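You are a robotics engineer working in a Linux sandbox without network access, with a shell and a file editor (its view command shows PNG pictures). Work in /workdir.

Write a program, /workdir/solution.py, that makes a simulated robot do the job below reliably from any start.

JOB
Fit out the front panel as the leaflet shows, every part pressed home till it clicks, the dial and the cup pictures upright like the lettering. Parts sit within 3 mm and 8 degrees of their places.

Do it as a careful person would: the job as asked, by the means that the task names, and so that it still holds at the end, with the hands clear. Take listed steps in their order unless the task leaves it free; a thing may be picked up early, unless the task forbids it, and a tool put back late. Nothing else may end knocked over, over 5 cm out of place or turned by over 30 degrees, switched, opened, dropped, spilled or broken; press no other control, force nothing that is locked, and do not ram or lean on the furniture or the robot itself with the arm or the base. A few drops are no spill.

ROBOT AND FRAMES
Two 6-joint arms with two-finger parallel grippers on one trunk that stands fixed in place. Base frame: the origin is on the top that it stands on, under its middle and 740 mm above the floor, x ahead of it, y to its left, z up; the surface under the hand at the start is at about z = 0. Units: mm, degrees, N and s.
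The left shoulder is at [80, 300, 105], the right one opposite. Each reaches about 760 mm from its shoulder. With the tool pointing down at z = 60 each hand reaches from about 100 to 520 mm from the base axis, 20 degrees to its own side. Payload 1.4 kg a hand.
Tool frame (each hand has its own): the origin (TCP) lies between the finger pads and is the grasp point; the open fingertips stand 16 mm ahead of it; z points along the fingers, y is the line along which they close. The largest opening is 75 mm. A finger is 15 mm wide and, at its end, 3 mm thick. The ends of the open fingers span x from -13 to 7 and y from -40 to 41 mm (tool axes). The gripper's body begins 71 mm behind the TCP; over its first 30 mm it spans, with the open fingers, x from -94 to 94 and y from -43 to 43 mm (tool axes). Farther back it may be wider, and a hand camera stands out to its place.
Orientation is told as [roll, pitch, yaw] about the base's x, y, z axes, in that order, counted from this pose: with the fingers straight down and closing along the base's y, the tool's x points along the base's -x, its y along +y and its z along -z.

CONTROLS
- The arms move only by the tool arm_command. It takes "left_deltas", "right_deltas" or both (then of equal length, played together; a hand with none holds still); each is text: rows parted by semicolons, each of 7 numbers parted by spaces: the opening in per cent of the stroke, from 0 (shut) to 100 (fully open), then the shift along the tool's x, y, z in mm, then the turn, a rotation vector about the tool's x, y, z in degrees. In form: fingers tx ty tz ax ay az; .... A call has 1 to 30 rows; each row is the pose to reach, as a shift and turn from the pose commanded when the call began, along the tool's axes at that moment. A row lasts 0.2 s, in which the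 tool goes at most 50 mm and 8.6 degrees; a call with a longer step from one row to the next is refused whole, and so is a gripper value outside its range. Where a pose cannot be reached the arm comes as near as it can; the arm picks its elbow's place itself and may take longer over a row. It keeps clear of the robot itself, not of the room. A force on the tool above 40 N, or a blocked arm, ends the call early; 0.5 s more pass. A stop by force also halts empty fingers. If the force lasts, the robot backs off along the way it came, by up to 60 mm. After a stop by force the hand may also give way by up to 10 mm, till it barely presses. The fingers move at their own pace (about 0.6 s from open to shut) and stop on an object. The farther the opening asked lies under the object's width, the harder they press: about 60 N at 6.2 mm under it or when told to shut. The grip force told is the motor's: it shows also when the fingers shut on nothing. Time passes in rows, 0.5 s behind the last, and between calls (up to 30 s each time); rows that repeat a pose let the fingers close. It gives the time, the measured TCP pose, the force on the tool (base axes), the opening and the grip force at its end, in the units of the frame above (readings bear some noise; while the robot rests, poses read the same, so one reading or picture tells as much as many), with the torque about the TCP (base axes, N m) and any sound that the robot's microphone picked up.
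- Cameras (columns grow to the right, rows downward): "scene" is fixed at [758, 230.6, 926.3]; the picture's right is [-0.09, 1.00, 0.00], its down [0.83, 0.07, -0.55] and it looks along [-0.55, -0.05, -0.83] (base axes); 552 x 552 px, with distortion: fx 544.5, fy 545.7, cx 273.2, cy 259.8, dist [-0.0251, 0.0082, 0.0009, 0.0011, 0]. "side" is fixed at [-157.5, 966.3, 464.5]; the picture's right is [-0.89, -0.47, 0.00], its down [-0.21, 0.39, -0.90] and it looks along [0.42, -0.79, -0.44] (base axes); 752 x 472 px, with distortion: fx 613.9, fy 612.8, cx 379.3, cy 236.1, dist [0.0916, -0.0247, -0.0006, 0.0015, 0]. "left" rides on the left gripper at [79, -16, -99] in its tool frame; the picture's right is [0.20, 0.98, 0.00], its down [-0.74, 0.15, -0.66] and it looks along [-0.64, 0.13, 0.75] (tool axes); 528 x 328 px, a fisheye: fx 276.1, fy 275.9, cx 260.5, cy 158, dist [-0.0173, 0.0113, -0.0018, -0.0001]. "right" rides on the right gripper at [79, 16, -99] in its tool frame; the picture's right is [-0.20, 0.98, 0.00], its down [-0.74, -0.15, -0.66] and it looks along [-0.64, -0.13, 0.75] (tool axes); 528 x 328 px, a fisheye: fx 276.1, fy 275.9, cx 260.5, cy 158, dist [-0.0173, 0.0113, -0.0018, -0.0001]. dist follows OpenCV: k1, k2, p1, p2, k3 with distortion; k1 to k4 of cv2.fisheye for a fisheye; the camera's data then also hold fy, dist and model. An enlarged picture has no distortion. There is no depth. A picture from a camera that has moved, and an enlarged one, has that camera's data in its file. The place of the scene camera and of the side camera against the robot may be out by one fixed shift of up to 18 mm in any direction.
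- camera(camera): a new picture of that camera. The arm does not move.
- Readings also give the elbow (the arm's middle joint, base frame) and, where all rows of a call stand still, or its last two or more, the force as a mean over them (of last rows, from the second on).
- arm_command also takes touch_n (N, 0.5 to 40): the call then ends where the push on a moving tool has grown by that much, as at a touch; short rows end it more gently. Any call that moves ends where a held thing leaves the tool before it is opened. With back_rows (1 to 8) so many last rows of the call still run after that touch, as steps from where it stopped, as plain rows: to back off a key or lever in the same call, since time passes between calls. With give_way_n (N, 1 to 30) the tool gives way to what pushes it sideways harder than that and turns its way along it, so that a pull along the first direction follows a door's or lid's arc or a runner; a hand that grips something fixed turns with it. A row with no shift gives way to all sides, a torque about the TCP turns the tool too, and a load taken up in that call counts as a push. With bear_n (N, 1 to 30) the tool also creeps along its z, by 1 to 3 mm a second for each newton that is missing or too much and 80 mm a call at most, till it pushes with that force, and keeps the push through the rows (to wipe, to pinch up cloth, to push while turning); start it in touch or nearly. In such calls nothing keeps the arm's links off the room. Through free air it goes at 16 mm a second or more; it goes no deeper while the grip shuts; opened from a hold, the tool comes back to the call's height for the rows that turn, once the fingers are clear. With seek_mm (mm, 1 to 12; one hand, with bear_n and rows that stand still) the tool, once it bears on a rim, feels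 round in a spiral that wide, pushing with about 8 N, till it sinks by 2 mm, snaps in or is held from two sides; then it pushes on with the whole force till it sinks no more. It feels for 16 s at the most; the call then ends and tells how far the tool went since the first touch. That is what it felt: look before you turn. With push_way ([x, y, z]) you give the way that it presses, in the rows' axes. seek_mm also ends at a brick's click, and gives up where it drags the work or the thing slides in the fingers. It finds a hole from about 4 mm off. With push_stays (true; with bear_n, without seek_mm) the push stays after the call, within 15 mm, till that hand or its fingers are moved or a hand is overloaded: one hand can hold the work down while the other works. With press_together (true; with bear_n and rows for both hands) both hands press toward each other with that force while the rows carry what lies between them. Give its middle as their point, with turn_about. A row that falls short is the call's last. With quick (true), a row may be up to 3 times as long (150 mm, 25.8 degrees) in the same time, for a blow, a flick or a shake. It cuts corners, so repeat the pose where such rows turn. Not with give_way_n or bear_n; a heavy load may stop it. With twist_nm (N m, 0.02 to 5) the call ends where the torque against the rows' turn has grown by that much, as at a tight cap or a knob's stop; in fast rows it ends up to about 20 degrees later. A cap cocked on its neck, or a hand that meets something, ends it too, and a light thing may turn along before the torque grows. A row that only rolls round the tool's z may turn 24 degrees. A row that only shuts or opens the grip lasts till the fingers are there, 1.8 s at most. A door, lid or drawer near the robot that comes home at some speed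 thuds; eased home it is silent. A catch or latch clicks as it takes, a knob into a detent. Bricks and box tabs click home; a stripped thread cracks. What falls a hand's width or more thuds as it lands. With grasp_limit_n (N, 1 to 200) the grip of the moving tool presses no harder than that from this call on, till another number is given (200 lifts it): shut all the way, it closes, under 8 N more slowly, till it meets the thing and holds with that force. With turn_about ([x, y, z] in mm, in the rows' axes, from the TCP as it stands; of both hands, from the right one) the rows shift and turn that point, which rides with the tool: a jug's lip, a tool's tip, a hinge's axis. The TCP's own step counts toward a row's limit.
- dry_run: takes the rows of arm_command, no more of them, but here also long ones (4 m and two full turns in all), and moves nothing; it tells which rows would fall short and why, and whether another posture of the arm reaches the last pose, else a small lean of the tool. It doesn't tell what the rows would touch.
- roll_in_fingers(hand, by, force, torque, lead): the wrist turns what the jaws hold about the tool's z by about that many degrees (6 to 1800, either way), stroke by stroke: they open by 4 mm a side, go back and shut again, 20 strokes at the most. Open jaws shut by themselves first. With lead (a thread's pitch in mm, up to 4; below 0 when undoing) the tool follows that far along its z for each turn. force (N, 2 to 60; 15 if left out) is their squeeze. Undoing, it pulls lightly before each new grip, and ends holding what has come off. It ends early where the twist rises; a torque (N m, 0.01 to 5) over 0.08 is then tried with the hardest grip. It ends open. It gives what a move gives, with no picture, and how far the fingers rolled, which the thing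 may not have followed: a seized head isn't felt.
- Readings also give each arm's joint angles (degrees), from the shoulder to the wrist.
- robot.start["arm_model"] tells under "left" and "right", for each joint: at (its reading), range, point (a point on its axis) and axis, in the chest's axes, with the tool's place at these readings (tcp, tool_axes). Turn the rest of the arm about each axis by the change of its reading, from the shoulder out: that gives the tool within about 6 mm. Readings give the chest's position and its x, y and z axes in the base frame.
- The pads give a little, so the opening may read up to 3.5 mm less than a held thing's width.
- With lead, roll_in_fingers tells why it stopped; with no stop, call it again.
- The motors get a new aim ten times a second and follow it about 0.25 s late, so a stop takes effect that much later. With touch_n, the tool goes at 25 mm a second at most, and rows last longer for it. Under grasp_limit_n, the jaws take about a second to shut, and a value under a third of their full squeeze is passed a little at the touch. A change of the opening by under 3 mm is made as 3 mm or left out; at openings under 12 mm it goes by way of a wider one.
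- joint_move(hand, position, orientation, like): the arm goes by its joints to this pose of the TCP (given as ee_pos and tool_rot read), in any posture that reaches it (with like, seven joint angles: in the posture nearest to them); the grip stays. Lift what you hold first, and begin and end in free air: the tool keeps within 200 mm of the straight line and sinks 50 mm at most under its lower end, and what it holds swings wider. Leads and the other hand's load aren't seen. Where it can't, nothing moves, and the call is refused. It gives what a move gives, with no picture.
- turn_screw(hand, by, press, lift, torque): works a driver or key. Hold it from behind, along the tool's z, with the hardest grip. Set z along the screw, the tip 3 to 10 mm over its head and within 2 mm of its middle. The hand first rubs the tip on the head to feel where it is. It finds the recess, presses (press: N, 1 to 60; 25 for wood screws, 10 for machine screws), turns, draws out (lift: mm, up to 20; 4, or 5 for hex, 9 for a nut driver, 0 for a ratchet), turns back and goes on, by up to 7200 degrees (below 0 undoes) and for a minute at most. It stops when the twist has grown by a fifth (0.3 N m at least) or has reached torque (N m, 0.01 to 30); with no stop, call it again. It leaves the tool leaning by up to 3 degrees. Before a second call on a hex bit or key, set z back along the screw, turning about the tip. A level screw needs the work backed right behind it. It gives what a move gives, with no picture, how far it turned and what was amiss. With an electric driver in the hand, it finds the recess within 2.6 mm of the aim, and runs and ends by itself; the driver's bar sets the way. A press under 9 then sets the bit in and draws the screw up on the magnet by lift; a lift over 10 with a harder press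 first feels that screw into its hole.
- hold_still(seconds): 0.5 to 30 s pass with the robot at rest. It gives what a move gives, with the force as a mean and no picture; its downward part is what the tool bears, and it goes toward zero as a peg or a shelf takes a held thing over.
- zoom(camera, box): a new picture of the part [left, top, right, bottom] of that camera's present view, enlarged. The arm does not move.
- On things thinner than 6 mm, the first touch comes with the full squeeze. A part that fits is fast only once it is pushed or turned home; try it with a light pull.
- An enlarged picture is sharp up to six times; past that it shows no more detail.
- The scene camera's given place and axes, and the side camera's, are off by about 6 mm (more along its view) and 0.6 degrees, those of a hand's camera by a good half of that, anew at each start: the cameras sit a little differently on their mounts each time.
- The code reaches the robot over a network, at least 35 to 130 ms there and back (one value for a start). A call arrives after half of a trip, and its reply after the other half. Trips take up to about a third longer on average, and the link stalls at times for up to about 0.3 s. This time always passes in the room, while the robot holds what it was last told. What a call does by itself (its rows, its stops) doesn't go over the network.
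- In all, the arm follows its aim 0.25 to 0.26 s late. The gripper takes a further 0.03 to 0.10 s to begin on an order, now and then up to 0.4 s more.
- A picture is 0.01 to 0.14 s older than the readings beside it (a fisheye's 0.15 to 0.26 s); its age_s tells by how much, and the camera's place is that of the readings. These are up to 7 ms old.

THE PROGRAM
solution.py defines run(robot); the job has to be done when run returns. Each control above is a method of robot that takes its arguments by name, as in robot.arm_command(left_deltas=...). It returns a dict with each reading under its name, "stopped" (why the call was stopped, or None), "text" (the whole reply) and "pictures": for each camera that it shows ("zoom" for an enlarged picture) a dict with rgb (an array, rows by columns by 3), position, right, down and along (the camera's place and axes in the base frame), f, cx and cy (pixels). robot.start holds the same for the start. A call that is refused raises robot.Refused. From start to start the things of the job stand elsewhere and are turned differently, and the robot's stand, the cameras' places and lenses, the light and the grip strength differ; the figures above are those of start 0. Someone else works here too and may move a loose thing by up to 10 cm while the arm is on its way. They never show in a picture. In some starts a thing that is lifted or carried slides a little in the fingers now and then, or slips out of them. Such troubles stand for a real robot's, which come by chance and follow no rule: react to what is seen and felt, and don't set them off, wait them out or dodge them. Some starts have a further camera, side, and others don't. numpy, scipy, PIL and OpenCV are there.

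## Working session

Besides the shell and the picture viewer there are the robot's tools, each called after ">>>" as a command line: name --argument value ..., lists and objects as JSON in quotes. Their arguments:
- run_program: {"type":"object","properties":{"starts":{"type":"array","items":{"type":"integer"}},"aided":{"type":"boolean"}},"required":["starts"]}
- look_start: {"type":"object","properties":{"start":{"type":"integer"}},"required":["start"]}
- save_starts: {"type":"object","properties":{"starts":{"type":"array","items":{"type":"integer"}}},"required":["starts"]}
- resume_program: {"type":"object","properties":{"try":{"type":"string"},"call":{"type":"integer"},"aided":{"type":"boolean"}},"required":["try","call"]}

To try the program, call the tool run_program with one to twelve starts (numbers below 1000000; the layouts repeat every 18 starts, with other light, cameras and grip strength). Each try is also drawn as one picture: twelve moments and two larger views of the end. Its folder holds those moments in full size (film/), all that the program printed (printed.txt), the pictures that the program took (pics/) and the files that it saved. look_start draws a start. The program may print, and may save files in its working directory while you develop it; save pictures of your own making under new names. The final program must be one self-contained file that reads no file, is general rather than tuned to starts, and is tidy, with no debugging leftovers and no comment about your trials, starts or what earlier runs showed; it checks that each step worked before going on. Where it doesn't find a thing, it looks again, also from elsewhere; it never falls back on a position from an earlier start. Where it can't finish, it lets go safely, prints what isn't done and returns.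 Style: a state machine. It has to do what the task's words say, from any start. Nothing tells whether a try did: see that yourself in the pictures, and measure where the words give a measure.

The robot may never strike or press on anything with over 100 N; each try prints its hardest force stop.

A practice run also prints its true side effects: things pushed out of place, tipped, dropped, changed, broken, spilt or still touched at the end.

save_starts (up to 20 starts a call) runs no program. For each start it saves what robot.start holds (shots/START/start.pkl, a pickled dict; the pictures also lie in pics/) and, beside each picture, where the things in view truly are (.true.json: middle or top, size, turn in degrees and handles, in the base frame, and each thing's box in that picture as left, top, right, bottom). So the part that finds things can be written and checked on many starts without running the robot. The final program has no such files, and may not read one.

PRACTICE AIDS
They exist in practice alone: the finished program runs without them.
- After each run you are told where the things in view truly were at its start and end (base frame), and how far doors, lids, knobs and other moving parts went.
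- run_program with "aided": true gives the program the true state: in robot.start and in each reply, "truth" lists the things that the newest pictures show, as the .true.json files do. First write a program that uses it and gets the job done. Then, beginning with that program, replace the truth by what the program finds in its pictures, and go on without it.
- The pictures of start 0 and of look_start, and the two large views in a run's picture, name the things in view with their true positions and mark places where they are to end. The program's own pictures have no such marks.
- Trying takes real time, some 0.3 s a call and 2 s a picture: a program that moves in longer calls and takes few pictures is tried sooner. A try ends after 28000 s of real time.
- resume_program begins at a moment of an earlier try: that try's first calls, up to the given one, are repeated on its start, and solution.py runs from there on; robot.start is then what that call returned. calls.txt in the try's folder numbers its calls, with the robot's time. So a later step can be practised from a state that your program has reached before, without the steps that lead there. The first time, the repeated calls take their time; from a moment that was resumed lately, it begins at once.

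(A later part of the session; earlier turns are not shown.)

```bash
cd /workdir && cat src/g_arm.py
```

```text
# --------------------------------------------------------------------------- moving an arm
OPEN = 75.0
FINGERTIP = np.array([1.5, 0.0, 16.0])


class Blocked(Exception):
    """A move was stopped."""


class NoWay(Blocked):
    """A move wasn't begun, as there is no way to make it."""


class Arm:
    """An arm with its hand and camera. Poses are true ones, angles q are in terms of the motors' readings.

    errors: the joints' offsets, their sag in degrees per N m, and how far the TCP lay from its reading at the start.
    kin is the arm as its motors tell it, real as it is. load is the weight in N that the hand carries at point.
    barred: the angles at which, and on the way to which, it has been stopped. way_back: the last aims before a stop.
    """
    SAG = np.array([0.0, 0.05, 0.16, 0.55, 0.85, 1.7])
    STIFFNESS = np.array([72.0, 74.0, 74.0, 14.0, 14.0, 12.0])
    FRICTION = np.array([0.42, 0.35, 0.35, 0.66, 0.66, 0.62])
    FRICTION_PER_LOAD = np.array([0.0, 0.075, 0.085, 0.0, 0.0, 0.0])
    FRICTION_MIDDLE = np.array([0.0, -0.05, -0.22, -0.06, 0.0, 0.0])
    SUBSETS = [np.array([k >> j & 1 for j in range(6)], bool) for k in range(1, 64)]

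    def __init__(self, robot, hand):
        self.robot, self.hand, self.side = robot, hand, 1 if hand == "left" else -1
        self.kin = Kinematics(robot.start["arm_model"][hand], np.array(robot.start["chest position"], float))
        self.opening, self.gain, self.clicks, self.anchored = OPEN, None, 0, False
        self.load, self.point, self.bias, self.barred, self.way_back = 0.0, FINGERTIP, np.zeros(6), [], []
        self.take(robot.start)
        self.first, self.aim = self.q, self.kin.fk(self.q)
        self.learn(np.concatenate([np.zeros(6), self.SAG, np.zeros(3)]))
        self.fisheye = View(robot.start["pictures"][hand])
        self.mount = pose((inv(self.aim) @ self.fisheye.T)[:3, :3], (79.2, -16.3 * self.side, -99.8))

    def take(self, reply):
        self.reply = reply
        self.q = self.kin.ik(pose(from_rpy(reply[self.hand + "_tool_rot"]), reply[self.hand + "_ee_pos"]))
        joints = self.kin.from_reading(reply[self.hand + "_joint angles"])
        if not np.abs(self.q - joints).max() < 1.0:
            self.q = joints
        self.width = float(reply[self.hand + "_grip_width"])
        self.listen(reply)

    def listen(self, reply):
        self.clicks += sum("snap" in line or "click" in line for line in reply["text"].splitlines() if "heard" in line)
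        return reply

    def true_angles(self, q, errors=None):
        errors = self.errors if errors is None else errors
        return q + errors[:6] + errors[6:12] * self.kin.loads(q)

    def built_with(self, errors):
        real = copy.copy(self.kin)
        real.base = real.base + errors[12:] + (real.fk(self.first) - real.fk(self.true_angles(self.first, errors)))[:3, 3]
        return real

    def learn(self, errors):
        self.errors, self.real = errors, self.built_with(errors)

    def tool(self, q=None, errors=None):
        return (self.real if errors is None else self.built_with(errors)).fk(self.true_angles(self.q if q is None else q, errors))

    def angles_for(self, T):
        q = wanted = self.real.ik(T)
        for _ in range(0 if np.isnan(q).any() else 2):
            q = q + wanted - self.true_angles(q)
        return q

    def lead(self, q, way, force=np.zeros(3)):
        """The aim that brings the soft joints to q when they move this way, and lets the hand exert a force."""
        aim = q + self.bias + self.FRICTION_MIDDLE
        if force.any() or self.load:
            pushing, bearing = self.kin.torques(self.true_angles(q), self.point, np.array([force, self.load * EZ]))
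            aim += np.degrees((pushing + bearing) / self.STIFFNESS) + pushing * self.errors[6:12]
            way = np.clip(way + pushing, -1, 1)
        aim += (self.FRICTION + self.FRICTION_PER_LOAD * np.abs(self.kin.loads(q))) * way
        aim[2] = max(aim[2], 4.0)
        return self.kin.fk(np.clip(aim, self.kin.low + 0.2, self.kin.high - 0.2))

    def command(self, aims, **options):
        """Plays these aims of the tool, with further rows between them where a step is too long. Raises Blocked at a stop."""
        rows = [self.aim]
        for aim in aims:
            mm, degrees = apart(rows[-1], aim)
            n, start = int(max(mm / 48, degrees / 8.3)) + 1, rows[-1]
            rows += [blend(start, aim, (k + 1) / n) for k in range(n)]
        for batch in np.array_split(np.array(rows[1:]), math.ceil((len(rows) - 1) / 30)):
            text = "; ".join(" ".join(f"{v:.3f}" for v in (self.opening / OPEN * 100, *step_between(self.aim, aim))) for aim in batch)
            self.take(self.robot.arm_command(**{self.hand + "_deltas": text}, **options))
            short = re.search(r"out of reach.*?row (\d+).*?short by ([\d.]+) mm and ([\d.]+)", self.reply["text"])
            if self.reply["stopped"] or "out of reach" in self.reply["text"]:
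                self.way_back, aim = [], self.kin.fk(self.q)
                if short and not self.reply["stopped"]:
                    *passed, missed = [self.aim, *batch[:int(short[1])]]
                    share = np.divide([float(short[2]), float(short[3])], np.add(apart(passed[-1], missed), 0.01)).max()
                    self.way_back, aim = passed[:-3:-1], blend(missed, passed[-1], min(1.0, share))
                self.aim, self.anchored = aim, False
                self.barred += [self.q, self.kin.ik(rows[-1])]
                raise Blocked(self.reply["stopped"] or "out of reach")
            self.aim = batch[-1]

    def follow(self, path, step=40.0):
        """Goes through these angles in rows of at most step mm."""
        aims, q = [], self.q
        for goal in path:
            way = np.sign(goal - q) * (np.abs(goal - q) > 0.1)
            aims += [self.lead(x, way) for x in np.linspace(q, goal, 2 + int(np.abs(goal - q).max() * 20 / step))[1:]]
            q = goal
        rows = [self.aim]
        for aim, following in zip(aims, aims[1:]):
            mm, degrees = apart(rows[-1], following)
            if mm > step or degrees > 8.2 * min(1.0, step / 25):
                rows.append(aim)
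        self.command(rows[1:] + [aims[-1], aims[-1], self.lead(q, 0)])

    def line(self, T, step=15.0):
        start = self.tool()
        mm, degrees = apart(start, T)
        n = int(max(mm / 25, degrees / 10)) + 1
        path = np.array([self.angles_for(blend(start, T, (k + 1) / n)) for k in range(n)])
        if np.isnan(path).any():
            raise NoWay("out of reach")
        self.follow(path, step)

    def settle(self, T, point, tolerance, tries=5, weights=(1.0, 1.0, 0.7, 0.6, 0.6, 0.8)):
        """Brings a point of the tool to where it lies at pose T, with as few joints as will do, since each slips unevenly."""
        for _ in range(tries):
            here = self.tool() @ shift(*point)
            miss = offset_from(T @ shift(*point), here) * weights
            if np.linalg.norm(miss) < tolerance:
                break
            J = self.kin.jacobian(self.true_angles(self.q), point) * np.array(weights)[:, None]
            best = (np.inf, None)
            for moved in self.SUBSETS:
                dq = np.zeros(6)
                dq[moved] = np.linalg.solve(J[:, moved].T @ J[:, moved] + 0.01 * np.eye(moved.sum()), J[:, moved].T @ miss)
                best = min(best, (np.sum((J @ dq - miss) ** 2) + np.sum((0.13 * J[:, moved]) ** 2), dq), key=lambda x: x[0])
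            if best[0] > np.sum(miss ** 2) * 1.6:
                break
            way, goal = np.sign(best[1]), self.q + best[1]
            self.command([self.lead(self.q + best[1] * s, way * (0.6 + 0.4 * s)) for s in (0.0, 0.3, 0.6, 0.85, 1.0, 1.0)] + [self.lead(goal, 0)])
            self.bias = np.clip(self.bias + 0.5 * (goal - self.q), -1.0, 1.0)
        return offset_from(T @ shift(*point), self.tool() @ shift(*point))

    def press(self, q, newtons, since=0.0):
        """Builds up a push straight down, toward angles that the hand has nearly reached."""
        start = self.q if since == 0 else q
        way = np.sign(q - start) * (np.abs(q - start) > 0.1)
        self.command([self.lead(start + (q - start) * s, way, -EZ * (since + (newtons - since) * s)) for s in (0.25, 0.5, 0.75, 1, 1, 1)])

    def rub(self, q, newtons):
        """Pushes down, and more and more sideways in a direction that goes round, so that a chamfer slips off a rim."""
        ways = [share * rot((0, 0, 40 * k)) @ EX - EZ for k, share in enumerate([*np.linspace(0.2, 1, 27), 0, 0, 0])]
        self.command([self.lead(q, 0, newtons * way) for way in ways])

    def relax(self, since):
        """Ends a push, with the hand where it is."""
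        q = self.q - self.kin.torques(self.true_angles(self.q), self.point, -EZ) * since * self.errors[6:12]
        self.command([self.lead(q, 0, -EZ * since * s) for s in (0.6, 0.3, 0, 0)])

    def back_out(self):
        """After a stop: goes back a little the way it came, and up, as far as these moves succeed."""
        if self.way_back:
            with contextlib.suppress(Blocked):
                self.command(self.way_back)
        with contextlib.suppress(Blocked):
            self.command([raised(self.aim, dz) for dz in (15, 30, 30)])
        self.anchor()

    def anchor(self):
        """In free air: makes the aim, which a stop leaves uncertain, known again."""
        self.bias = np.zeros(6)
        if not self.anchored:
            aim = self.lead(self.q, 0)
            self.take(self.robot.joint_move(hand=self.hand, position=aim[:3, 3].tolist(), orientation=to_rpy(aim[:3, :3]),
                                            like=self.kin.to_reading(self.q).tolist()))
            self.aim, self.anchored = aim, not self.reply["stopped"]

    def grip(self, opening, **options):
        self.opening = min(OPEN, opening)
        self.command([self.aim] * 3, **options)

    def zoom(self, box):
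        shot = Shot(self.listen(self.robot.zoom(camera=self.hand, box=[int(round(v)) for v in box]))["pictures"]["zoom"], self)
        self.gain = shot.gain
        return shot

    def look(self, point, size):
        """An enlarged picture of a field about size mm wide around a point."""
        at = apply(inv(self.tool() @ self.mount), point)
        half = min(max(size / 2 * self.fisheye.f[0] / np.linalg.norm(at), 35), self.fisheye.h / 2)
        u, v = np.clip(self.fisheye.pixels(at), half, [self.fisheye.w - half, self.fisheye.h - half])
        return self.zoom((u - half, v - half, u + half, v + half))

    def find_fingers(self):
        """Refines where the camera sits on the hand, from a picture of the open fingers."""
        shot, fingers, given = self.zoom((130, 68, 390, 328)), finger_shape(self.width), self.mount

        def prior(T):
            return offset_from(inv(T), given) / np.array([4, 4, 4, 0.35, 0.35, 0.35])
        starts = [np.zeros(3), *(5 * np.eye(3)), *(-5 * np.eye(3))]
        fit = max((Fit([shot], fingers, inv(shift(*s) @ given), prior, (30, 20, 12, 8, 5, 3), 1.5) for s in starts), key=lambda f: f.support)
        if fit.support > 0.5:
            self.mount = inv(fit.T)
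        return fit.support > 0.5


class Calibration:
    """A Kalman filter for the panel's place and both arms' joint offsets and sag, fed by sightings of the panel."""
    SCATTER = np.random.default_rng(1).normal(size=(30, 6)) * np.linspace(0, 1.4, 30)[np.r_[0, 29:0:-1], None] ** 0.5

    def __init__(self, arms, x, y, yaw, earlier=None):
        self.arms, self.place = arms, np.array([x, y, yaw], float)
        self.cov = np.diag(np.array(([0.6, 0.7, 0.9, 2.8, 2.0, 2.8, 0.01, 0.05, 0.07, 0.3, 0.4, 1.0, 2, 2, 2]) * 2 + [15, 15, 4]) ** 2)
        if earlier:
            self.cov[:30, :30] = earlier.cov[:30, :30]

    def panel(self, place=None):
        x, y, yaw = self.place if place is None else place
        return pose(rot((0, 0, yaw)), (x, y, PANEL_TOP))

    def loosen(self, mm):
        self.cov[-3:, -3:] += np.diag([mm, mm, mm / 4]) ** 2

    def _compare(self, shot, T, change):
        """With the state changed so: how the panel should lie from its pose T in the picture, the slope of that, and its noise."""
        arm = shot.arm
        index = np.r_[15 * self.arms.index(arm) + np.arange(15), 30:33]

        def miss(x):
            return step_between(T, inv(arm.tool(shot.q, x[:15]) @ arm.mount) @ self.panel(x[15:]))
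        x, H, lever = np.concatenate([arm.errors, self.place]) + change[index], np.zeros((6, 33)), np.eye(6)
        here = miss(x)
        H[:, index] = np.array([(miss(x + 0.01 * e) - here) / 0.01 for e in np.eye(18)]).T
        lever[:3, 3:] = np.cross(inv(arm.mount @ T)[:3, 3], np.eye(3)).T * math.radians(1)
        return here, H, lever @ np.diag([1.0, 1.0, 1.0, 0.35, 0.35, 0.35]) ** 2 @ lever.T

    def fit(self, shot, screens=()):
        """The best fit of the panel to a picture, begun from poses as widely scattered as its place is in doubt."""
        expected = inv(shot.pose) @ self.panel()
        _, H, noise = self._compare(shot, expected, np.zeros(33))
        root = np.linalg.cholesky(H @ self.cov @ H.T + noise)
        whiten, best = np.linalg.inv(root) / 4, None
        for k, scatter in enumerate(self.SCATTER):
            fit = Fit([shot], PANEL, nudged(expected, root @ scatter), lambda T: whiten @ step_between(expected, T),
                      (24, 14, 8, 5, 3) if k % 2 else (14, 8, 5, 3), 3.0, [shot.hand(), *screens])
            best = fit if best is None or fit.merit > best.merit else best
            if best.support > 0.88 and best.count > 80:
                break
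        return best

    def update(self, shot, fit):
        """Takes in a sighting, unless it is poor or too far from what is known."""
        if fit.support < 0.7 or fit.count < 40:
            return False
        change = np.zeros(33)
        for _ in range(3):
            miss, H, noise = self._compare(shot, fit.T, change)
            innovation, spread = H @ change - miss, H @ self.cov @ H.T + noise + fit.cov
            gain = self.cov @ H.T @ np.linalg.inv(spread)
            change = gain @ innovation
        self.surprise = float(innovation @ np.linalg.solve(spread, innovation))
        if self.surprise > 45:
            return False
        for k, arm in enumerate(self.arms):
            arm.learn(arm.errors + change[15 * k:15 * k + 15])
        self.place, self.cov = self.place + change[30:], self.cov - gain @ H @ self.cov
        return True
```

```bash
cd /workdir && cat src/n_job.py
```

```text
# --------------------------------------------------------------------------- the state machine
def backed_off(T, mm):
    """A pose of the hand lifted as steeply as it can be between its fingers."""
    return shift(*unit(EZ - T[:3, 1] * T[2, 1]) * mm) @ T


class Job:
    """Each state takes one step, checks it, and returns the next state; the last one returns None."""
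    PUSHES = (9, 15, 21, 26, 29, 32)
    HOVER, DIP = 5.0, 5.0
    TRIES_ASIDE = ((0, 0), (0, 0), (2.5, 0), (-2.5, 0), (0, 2.2), (0, -2.2), (5, 0), (-5, 0))

    def __init__(self, robot):
        self.robot, self.bench = robot, Bench(robot)
        self.part = self.arm = self.hold = self.planner = self.goal = self.seat = None
        self.release, self.tries, self.clicks, self.ending = 0.0, collections.Counter(), 0, False
        self.picked, self.shunned, self.tried = None, [], []

    def run(self):
        state = self.survey
        while state:
            try:
                state = state()
            except (Blocked, self.robot.Refused):
                state = self.recover

    def again(self, what, most):
        """Counts a try at something for the present part; tells whether it is still allowed."""
        self.tries[what] += 1
        return self.tries[what] <= most

    # ----- finding everything
    def survey(self):
        bench = self.bench
        for arm in bench.arms:
            arm.anchor()
            arm.follow([tucked(0), bench.parked(arm)])
            for azimuth in (70, 40, 10):
                if arm.find_fingers():
                    break
                arm.follow([tucked(azimuth * arm.side)])
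        for offset in (0, 15, -15):
            bench.sweep(offset)
            if bench.find_panel():
                bench.map_ground()
                for arm in bench.arms:
                    bench.calibrate(arm)
                bench.map_ground()
                return self.take_stock
        return self.finish

    def take_stock(self):
        """Finds the parts, those first that can't be taken for others."""
        parts = self.bench.parts
        for part in parts[::-1]:
            if part.pose is None:
                part.pose = self.bench.visit_spots(part, 14)
        knobs = parts[-2:]
        if all(knob.pose is not None for knob in knobs):
            ways = (knobs[0].pose - knobs[1].pose)[:3, 3], (self.bench.seat(knobs[0]) - self.bench.seat(knobs[1]))[:3, 3]
            if ways[0] @ ways[1] < 0:
                knobs[0].pose, knobs[1].pose = knobs[1].pose, knobs[0].pose
        self.bench.map_ground()
        return self.next_part

    def next_part(self):
        self.part = next((part for part in self.bench.parts if not part.home), None)
        self.tries.clear()
        self.shunned, self.tried = [], []
        for arm in self.bench.arms:
            arm.barred = []
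        return self.finish if self.part is None else self.seek if self.part.pose is None else self.approach

    def seek(self):
        """Looks for the part around its last place, then all over the bench."""
        bench, part = self.bench, self.part
        last, part.pose = part.pose, None
        if last is not None:
            part.pose = bench.look_around(part, last[:3, 3])
        while part.pose is None and self.again("sweep", 3):
            bench.sweep(17 - 11 * self.tries["sweep"] % 30)
            bench.comb(50 * self.tries["sweep"])
            bench.map_ground()
            part.pose = bench.visit_spots(part, 14 * self.tries["sweep"])
        return self.finish if part.pose is None else self.approach

    # ----- taking a part up
    def plan(self):
        bench, part = self.bench, self.part
        self.planner = Planner(part, bench.seat(part), {arm: bench.terrain(arm, part) for arm in bench.arms}, bench.free_spots(part), self.tried)

    def approach(self):
        """Brings the open hand over the part and finds it anew from there."""
        bench, part = self.bench, self.part
        if not self.again("approach", 45):
            return self.finish
        self.plan()
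        choice = self.planner.pick(part.pose, self.shunned)
        for _ in range(3):
            if choice is None:
                return self.seek if self.again("no grip", 2) else self.finish
            self.arm, self.goal, self.arm.opening = choice
            bench.travel(self.arm, self.arm.angles_for(backed_off(self.goal, LIFT)))
            found = bench.sight_again(self.arm.look(part.pose[:3, 3], 120), part)
            if found is None and self.again("unseen", 1):
                return self.seek
            part.pose = part.pose if found is None else found
            choice = self.planner.pick(part.pose, self.shunned, self.goal)
            if choice and choice[0] is self.arm and np.less(apart(choice[1], self.goal), (12, 20)).all():
                _, self.goal, self.arm.opening = choice
                return self.grasp
        return self.approach

    def grasp(self):
        arm, part = self.arm, self.part
        self.shunned.append((arm, self.goal))
        for what in ("unseen", "miss", "carry", "doubt", "press", "stuck", "spot", "slid"):
            self.tries[what] = 0
        arm.line(backed_off(self.goal, 22))
        arm.settle(backed_off(self.goal, 22), FINGERTIP, 2.0, 2)
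        arm.line(self.goal, 8.0)
        arm.settle(self.goal, FINGERTIP, 1.3, 3)
        hold, opening = Hold(arm, part), arm.opening
        arm.grip(0)
        part.handled = True
        if not hold.firm:
            arm.grip(opening)
            arm.line(backed_off(arm.tool(), LIFT))
            return self.seek
        self.hold, self.picked, arm.load, arm.point = hold, arm.tool(), part.weight, hold.local[:3, 3]
        arm.line(raised(arm.tool(), LIFT))
        if not hold.firm:
            return self.recover
        self.shunned.pop()
        hold.see(arm.look(hold.pose[:3, 3], 120))
        return self.carry

    def carry(self):
        """Takes the part over its seat, or over a free spot where it needs another grip."""
        bench, arm, part, hold = self.bench, self.arm, self.part, self.hold
        choice = self.planner.carry(arm, inv(hold.local), hold.width, hold.trusted and not self.ending and self.again("carry", 5))
        if choice is None:
            self.shunned.append((arm, self.picked))
        kind, self.goal, self.release = choice or ("back", raised(self.picked, 1.0), 0.0)
        self.tried += [(arm, self.goal)] * (kind == "seat")
        bench.travel(arm, arm.angles_for(raised(self.goal, part.entry + 22 if kind == "seat" else LIFT)), part, hold.local[:3, 3])
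        return {"seat": self.align, "stop": self.look_down, "back": self.set_down}[kind] if hold.firm else self.recover

    def look_down(self):
        """Makes sure that the spot is bare and that the part has kept its place in the fingers."""
        bench, arm, part, hold = self.bench, self.arm, self.part, self.hold
        point = (self.goal @ hold.local)[:3, 3]
        shot = arm.look(point, 170)
        before = hold.local
        hold.see(shot)
        if not bench.bare(shot, point, [hold.screen()]) and self.again("spot", 3):
            bench.taken.append(point)
            self.plan()
            return self.carry
        return self.carry if not np.less(apart(before, hold.local), (3, 8)).all() and self.again("slid", 4) else self.set_down

    def set_down(self):
        arm = self.arm
        arm.line(raised(self.goal, 8))
        arm.line(self.goal, 4.0)
        arm.settle(self.goal, self.hold.local[:3, 3], 1.5, 2)
        self.let_go(PICK_SPARE)
        return self.finish if self.ending else self.seek

    def let_go(self, spare):
        arm, hold = self.arm, self.hold
        self.part.pose, self.hold, arm.load = hold.pose, None, 0.0
        arm.command([arm.lead(arm.q, 0)] * 2)
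        arm.grip(arm.width + spare + 1)
        arm.line(backed_off(arm.tool(), 12), 5.0)
        arm.line(raised(arm.tool(), LIFT - 12))

    # ----- fitting it
    def measure(self, learn=False):
        """Finds the seat, and the part if it is held, in one picture; tells whether both were seen."""
        bench, arm, part, hold = self.bench, self.arm, self.part, self.hold
        shot = arm.look(bench.seat(part)[:3, 3] + 10 * EZ, 170)
        screens = bench.screens(shot, part)
        seen = hold is None or hold.see(shot, [*screens, (PANEL, inv(shot.pose) @ bench.calibration.panel(), -1.0)]) and hold.sighting.readable
        fit = bench.calibration.fit(shot, screens + [hold.screen() if hold else (part.shape, inv(shot.pose) @ part.pose, 2.0)])
        if learn and not arm.load:
            bench.calibration.update(shot, fit)
        seat = shot.pose @ fit.T @ part.seat
        self.seat = seat if fit.count > 25 and fit.support > (0.45 if apart(seat, bench.seat(part))[0] < 3 else 0.6) else None
        return shot if seen and self.seat is not None else None

    def hand_for(self, height):
        """The pose of the hand with the part at this height over its seat, and a little aside once it has missed."""
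        across, (ahead, aside) = unit(self.arm.tool()[:3, 1] * (1, 1, 0)), self.TRIES_ASIDE[min(self.tries["miss"], 7)]
        return shift(*ahead * np.cross(across, EZ) + aside * across + height * EZ) @ self.part.seated(self.hold.pose, self.seat) @ inv(self.hold.local)

    def dipped(self, q, mm):
        """These angles with the part lowered: by the shoulder alone where that is steep enough, which leaves the other joints at rest."""
        J = self.arm.kin.jacobian(self.arm.true_angles(q), self.hold.foot)
        steep = math.hypot(*J[:2, 1]) < 0.27 * -J[2, 1]
        return q - mm * (np.eye(6)[1] / J[2, 1] if steep else np.linalg.solve(J, np.eye(6)[2]))

    def align(self):
        """Brings the part close over its seat, till a picture shows it in line."""
        arm, part, hold = self.arm, self.part, self.hold
        for k in range(8):
            before = hold.local
            if not self.measure(k == 0):
                return self.find_panel if self.seat is None else self.mistrust
            if not np.less(apart(before, hold.local), (3, 8)).all():
                arm.line(raised(arm.tool(), 15 * (k > 0)))
                return self.carry
            entry = arm.angles_for(self.hand_for(part.entry))
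            if np.isnan(entry).any():
                return self.mistrust
            hover = arm.tool(self.dipped(entry, -self.HOVER))
            miss = offset_from(hover @ shift(*hold.foot), arm.tool() @ shift(*hold.foot))
            if k and math.hypot(*miss[:2]) < 0.45 + 0.15 * k and abs(miss[2]) < 2.5 and np.linalg.norm(miss[3:]) < 1.8 + 0.3 * k:
                return self.insert
            if np.linalg.norm(miss[:3]) > 6:
                arm.line(hover, 8.0)
            arm.settle(hover, hold.foot, 0.45, 4, (1.0, 1.0, 0.3, 0.3, 0.3, 0.4))
        return self.insert

    def mistrust(self):
        """Lifts the part off, to look at it again and, the second time, to take it anew."""
        arm, hold = self.arm, self.hold
        arm.line(raised(arm.tool(), 25))
        hold.sighting, hold.trusted = None, self.tries["miss"] < 7 and self.again("doubt", 1)
        hold.see(arm.look(hold.pose[:3, 3], 120))
        return self.carry if hold.firm else self.recover

    def height(self):
        return (inv(self.seat) @ self.hold.pose)[2, 3]

    def insert(self):
        """Dips the part into its seat, and pushes it home if the fingers can go along that far."""
        bench, arm, part, hold = self.bench, self.arm, self.part, self.hold
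        hover, self.clicks, sunk = arm.q, bench.clicks(), max(part.entry - 5, 5.0)
        low = self.dipped(hover, self.height() - part.entry + self.DIP + 3 * (part.entry > 10))
        bench.calibration.loosen(1.5)
        arm.follow([low], 2.0)
        if self.height() > sunk:
            arm.point = hold.foot
            arm.rub(low, 3.0)
        arm.point = hold.local[:3, 3]
        if self.height() < max(sunk, 6.5):
            arm.line(self.hand_for(max(self.release, min(4.0, self.height()))), 4.0)
            arm.relax(self.push(arm.angles_for(self.hand_for(self.release)), self.PUSHES if self.release < 2.5 and self.height() < 7 else (4,)))
            if bench.clicks() > self.clicks or not self.measure() or self.height() < max(sunk, 4.5):
                self.let_go(SEAT_SPARE)
                return self.check
        else:
            arm.relax(3.0)
        if self.measure():
            hold.lower(float(np.clip(0.7 * (self.height() - part.entry), -3, 3)))
        arm.follow([self.dipped(hover, -3.0)], 4.0)
        return self.recover if not hold.firm else self.align if self.again("miss", 7) else self.mistrust

    def push(self, q, forces):
        """Pushes down harder step by step till something clicks; returns the last force."""
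        arm, clicks, last = self.arm, self.arm.clicks, 0
        for force in forces:
            try:
                arm.press(q, force, last)
            except Blocked:
                arm.barred = []
                return 0 if arm.reply["stopped"] else last
            last = force
            if arm.clicks > clicks or np.linalg.norm(arm.reply[arm.hand + "_contact_force"]) > 34.5:
                break
        return last

    def check(self):
        """Looks how the part sits on the panel."""
        bench, part = self.bench, self.part
        for k in range(3):
            if k:
                self.arm = bench.view(bench.seat(part)[:3, 3], used=[(self.arm.tool() @ self.arm.mount)[:3, 3]])
            shot = self.measure()
            sighting = shot and bench.sight_seated(shot, part, self.seat)
            if sighting and sighting.readable and (sighting.good or k and sighting.fair):
                break
        else:
            return self.seek
        part.pose = sighting.pose
        beside, above, tilted, turned = part.misfit(part.pose, self.seat)
        clicked = bench.clicks() > self.clicks
        if beside < 3.5 and max(tilted, turned) < 8 and (clicked and above < 4 or self.tries["press"] > 2 and above < 1.2):
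            part.home = True
            return self.next_part
        if beside < 5 and above < part.entry - 1 and tilted < 22 and turned < 8 and self.again("press", 4):
            return self.press
        return self.approach

    def press(self):
        """Presses the part home with the shut fingers."""
        bench, part = self.bench, self.part
        top = apply(bench.seat(part), EZ * part.top)
        cost, T, arm = min(((*pressing_pose(arm, bench.terrain(arm, part), top), arm) for arm in bench.arms),
                           key=lambda x: x[0] + 2 * (x[2] is not self.arm))
        if not np.isfinite(cost):
            return self.approach
        self.arm, above, arm.opening = arm, part.misfit(part.pose, self.seat)[1], 0.0
        bench.travel(arm, arm.angles_for(raised(T, above + 22)))
        if not self.measure():
            return self.find_panel
        T = shift(*apply(self.seat, EZ * part.top) - top) @ T
        arm.line(raised(T, above + 4), 8.0)
        arm.settle(raised(T, above + 4), FINGERTIP, 0.8, 3, (1.0, 1.0, 0.3, 0.2, 0.2, 0.1))
        arm.line(raised(T, min(above, 3.0)), 3.0)
        arm.point = FINGERTIP
        bench.calibration.loosen(1.5)
        arm.relax(self.push(arm.angles_for(T), self.PUSHES))
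        arm.line(raised(T, 12), 6.0)
        arm.opening = OPEN
        arm.line(raised(T, 40))
        return self.check

    # ----- troubles
    def find_panel(self):
        """Looks for the panel again from higher up, then all round."""
        bench, arm = self.bench, self.arm
        if not self.again("panel", 8):
            return self.finish
        arm.line(raised(arm.tool(), 25))
        bench.calibration.loosen(10)
        if bench.see_panel(arm.look(bench.seat(self.part)[:3, 3], 400)):
            self.plan()
            return self.carry if self.hold else self.check
        if self.hold:
            self.hold.trusted = False
            return self.carry
        bench.sweep(0)
        return self.check if bench.find_panel() else self.finish

    def recover(self):
        """After a stop or a lost part: gets the hands into free air and goes on from what is still known."""
        bench, allowed = self.bench, self.again("trouble", 24)
        if self.tries["trouble"] > 34:
            return self.report
        if self.hold and not self.hold.firm:
            self.part.pose, self.hold, self.arm.load = self.hold.pose, None, 0.0
        for arm in bench.arms:
            if not arm.anchored or arm is self.arm and arm.tool()[2, 3] < 100:
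                arm.back_out()
        if self.ending or not allowed:
            return self.finish
        if self.part is None:
            return self.take_stock if bench.ground else self.survey
        if self.hold:
            self.hold.see(self.arm.look(self.hold.pose[:3, 3], 120))
            return self.carry if self.again("stuck", 6) else self.lay_down
        return self.seek

    def lay_down(self):
        """Where there is no way on with a part: lowers it on to what lies under it."""
        arm, pts = self.arm, apply(self.hold.pose, self.part.shape.verts)
        with contextlib.suppress(Blocked):
            arm.line(raised(arm.tool(), min(0.0, (self.planner.terrains[arm].height(pts) - pts[:, 2]).max())), 8.0)
        self.let_go(PICK_SPARE)
        return self.finish if self.ending else self.seek

    def finish(self):
        """Puts down what is held and brings the hands clear."""
        self.ending = True
        if self.hold:
            return self.carry if self.again("put away", 2) else self.lay_down
        for arm in self.bench.arms if self.bench.ground else ():
            if np.abs(arm.q - self.bench.parked(arm)).max() > 8:
                arm.opening = OPEN
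                self.bench.travel(arm, self.bench.parked(arm))
        return self.report

    def report(self):
        undone = [part.name for part in self.bench.parts if not part.home]
        print("Not fitted: " + ", ".join(undone) if undone else "All parts are fitted.")


def run(robot):
    Job(robot).run()
```

```bash
cd /workdir && cat dev/lg dev/st; ls runs/022_start26 | grep -v jpg; grep -l "pop" runs/*/calls.txt runs/*/debug.txt 2>/dev/null | head -30; cat dev/record.py; cat dev/debug.py
```

```text
#!/bin/sh
# lg RUN PATTERN [FROM TO]
sed 's/  */ /g; s/\[ /[/g' /workdir/runs/$1/debug.txt | awk -v a=${3:-0} -v b=${4:-99999} '$1>=a && $1<=b' | grep -E "$2" | cut -c1-${W:-170}
#!/bin/sh
# st RUN : the states per part
grep -E '^[0-9]+ (==|!!)|##' /workdir/runs/$1/debug.txt | awk '{s=$3; if($2=="==" && s=="next_part"){printf "\n%s ",$1; first=1; next} if(first){printf "[%s %s] ",$4,$5; first=0} if($2=="!!") printf "!!%s(%s %s %s)@%s ",$3,$4,$5,$6,$1; else if($2=="##") printf "*%s ",$4; else printf "%s ",substr(s,1,4)}' | sed 's/appr gras carr alig inse \*snap chec $/ok/' | cut -c1-${W:-420}; echo
calls.txt
debug.txt
film
film.png
log.pkl
pics
printed.txt
solution.py
runs/022_start26/debug.txt
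import pickle as _pickle, time as _time, traceback as _tb
class Recorder:
    def __init__(s,robot):
        s.robot,s.start,s.Refused,s.log=robot,robot.start,robot.Refused,[]
    def __getattr__(s,name):
        def call(**kw):
            try: r=getattr(s.robot,name)(**kw)
            except s.Refused as e:
                s.log.append((name,kw,{'refused':str(e)})); raise
            s.log.append((name,kw,{**r,'pictures':{k:{**p,'rgb':None} for k,p in r.get('pictures',{}).items()}})); return r
        return call
_plain_run=run
def run(robot):
    r=Recorder(robot); t0=_time.time(); c0=_time.process_time()
    try: _plain_run(r)
    except Exception: print(_tb.format_exc()[-900:])
    finally:
        _pickle.dump(dict(start=robot.start,log=r.log),open('log.pkl','wb'))
        print(f'calls {len(r.log)} real {_time.time()-t0:.0f} cpu {_time.process_time()-c0:.0f} mem {__import__("resource").getrusage(0).ru_maxrss>>10} began {_time.strftime("%M:%S",_time.gmtime(t0))}')
# dev only: writes debug.txt and overlay pictures
import os as _os
np.set_printoptions(precision=1,suppress=True,linewidth=200)
_LOG=[]; _N=[0]; _JOB=[None]; _PICS=[True]
def _say(*a):
    j=_JOB[0]; n=len(j.robot.log) if isinstance(getattr(j.robot,'__dict__',{}).get('log'),list) and 'n' not in j.robot.__dict__ else j.robot.n
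    _LOG.append(f'{n} '+' '.join(f'{x:.2f}' if isinstance(x,float) else str(x) for x in a))
    if _PICS[0]: open('debug.txt','a').write(_LOG[-1]+'\n')
def _snap(shot,items,txt):
    if not _PICS[0]: return ''
    im=shot.rgb[:,:,::-1].copy()
    for shape,T in items:
        e,s=shape.outline(inv(T)[:3,3],1.3); P=apply(T,shape.on_edges(e,s)[0]); P=P[P[:,2]>10]
        for u in shot.pixels(P):
            if abs(u).max()<3000: cv2.circle(im,(int(u[0]*16),int(u[1]*16)),11,(255,0,255),-1,cv2.LINE_AA,4)
    _N[0]+=1; txt=f'v{_N[0]} {txt}'
    cv2.putText(im,txt,(3,18),0,.65,(0,0,0),3); cv2.putText(im,txt,(3,18),0,.65,(0,255,255),1)
    cv2.imwrite(f'v{_N[0]:03d}.jpg',im,[cv2.IMWRITE_JPEG_QUALITY,88]); return f'v{_N[0]}'
def _q(s): return 'None' if not s else f's{s.fit.support:.2f} a{s.agreement:.2f} q{s.quality:.2f} sh{s.shown:.1f}'
def _wrap(cls,name,after):
    f=getattr(cls,name)
    def g(self,*a,**k):
        r=f(self,*a,**k); after(self,r,*a,**k); return r
    g.__name__=name; setattr(cls,name,g)
def _run(self):
    _JOB[0]=self; state=self.survey
    while state:
        _say('==',state.__name__,self.part.name if self.part else '',self.arm.hand if self.arm else '','t',self.bench.arms[0].reply['t'] if not self.arm else self.arm.reply['t'])
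        try: state=state()
        except (Blocked,self.robot.Refused) as e:
            _say('!!',type(e).__name__,str(e)[:230]); state=self.recover
Job.run=_run
def _sight(b,r,shot,part,point,reach):
    _say('  sight',part.name,point,_q(r),*([r.pose[:3,3],'up',r.pose[2,:3],'flat',r.flat,_snap(shot,[(part.shape,r.local)],part.name+' '+_q(r))] if r else []))
_wrap(Bench,'sight',_sight)
_wrap(Bench,'sight_again',lambda b,r,shot,part:_say('  again',*(['None'] if r is None else [r[:3,3],'moved',offset_from(r,part.pose)]),_snap(shot,[(part.shape,inv(shot.pose)@(part.pose if r is None else r))],'again')))
_wrap(Bench,'sight_seated',lambda b,r,shot,part,seat:_say('  seated',_q(r),np.array(part.misfit(r.pose,seat)),(inv(seat)@r.pose)[:3,3],'clicks',b.clicks()-_JOB[0].clicks,_snap(shot,[(part.shape,r.local)],'seated '+_q(r))))
_wrap(Bench,'bare',lambda b,r,*a:_say('  bare',r))
_wrap(Bench,'find_panel',lambda b,r:_say('  panel',r,b.calibration.place))
def _see(h,r,shot,screens=()):
    if not screens: _say('  hold',r,_q(h.sighting),'w',h.arm.width,'off',offset_from(h.local,h.expected),'at',h.local[:3,3],_snap(shot,[(h.part.shape,inv(h.arm.mount)@h.local)],'hold '+_q(h.sighting)))
_wrap(Hold,'see',_see)
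_wrap(Hold,'lower',lambda h,r,mm:_say('  lower',mm))
_fit=[None,None]
def _cfit(c,r,shot,screens=()): _fit[:]=r,shot
_wrap(Calibration,'fit',_cfit)
def _measure(j,r,learn=False):
    f,shot=_fit; h=j.hold; t=[f'  measure p{f.support:.2f}/{f.count}']
    if h and j.seat is not None:
        D=inv(j.part.seated(h.pose,j.seat)); t+=[_q(h.sighting),'foot',apply(inv(j.seat)@j.arm.tool(),h.foot)-EZ*j.part.shape.verts[:,2].min(),'rot',rotvec((D@h.pose)[:3,:3]),'at',h.local[:3,3]]
    if j.seat is not None: t+=['cal',(j.seat-j.bench.seat(j.part))[:3,3]]
    _say(*t,_snap(shot,[(PANEL,f.T)]+([h.screen()[:2]] if h else []),'measure'))
_wrap(Job,'measure',_measure)
def _press(a,r,q,n,since=0):
    j=_JOB[0]; rel=apply(inv(j.seat),(j.hold.pose if j.hold else a.tool()@shift(*FINGERTIP))[:3,3])
    _say('  press',n,'F',np.array(a.reply[a.hand+'_contact_force']),'enc',rel,'clicks',a.clicks,'w',a.width,*[l for l in a.reply['text'].splitlines() if 'heard' in l or 'leant' in l])
_wrap(Arm,'press',_press)
_wrap(Arm,'rub',lambda a,r,*x:_say('  rub'))
_wrap(Arm,'settle',lambda a,r,*x,**k:_say('  settle',r))
def _take(a,r,reply):
    if _JOB[0]:
        for l in reply['text'].splitlines():
            if 'heard' in l or 'leant' in l: _say('  ##',l[:160])
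_wrap(Arm,'take',_take)
_h=Job.height
def _height(j):
    r=_h(j); _say('  height',r); return r
Job.height=_height
_wrap(Planner,'pick',lambda p,r,*a:_say('  pick',*(['None'] if r is None else [r[0].hand,'tilt',float(tilt_of(r[1])),'y',float(r[1][2,1]),r[1][:3,3],'open',float(r[2])])))
_wrap(Planner,'carry',lambda p,r,*a:_say('  plan',*(['None'] if r is None else [r[0],'tilt',float(tilt_of(r[1])),r[1][:3,3],'rel',r[2]])))
```

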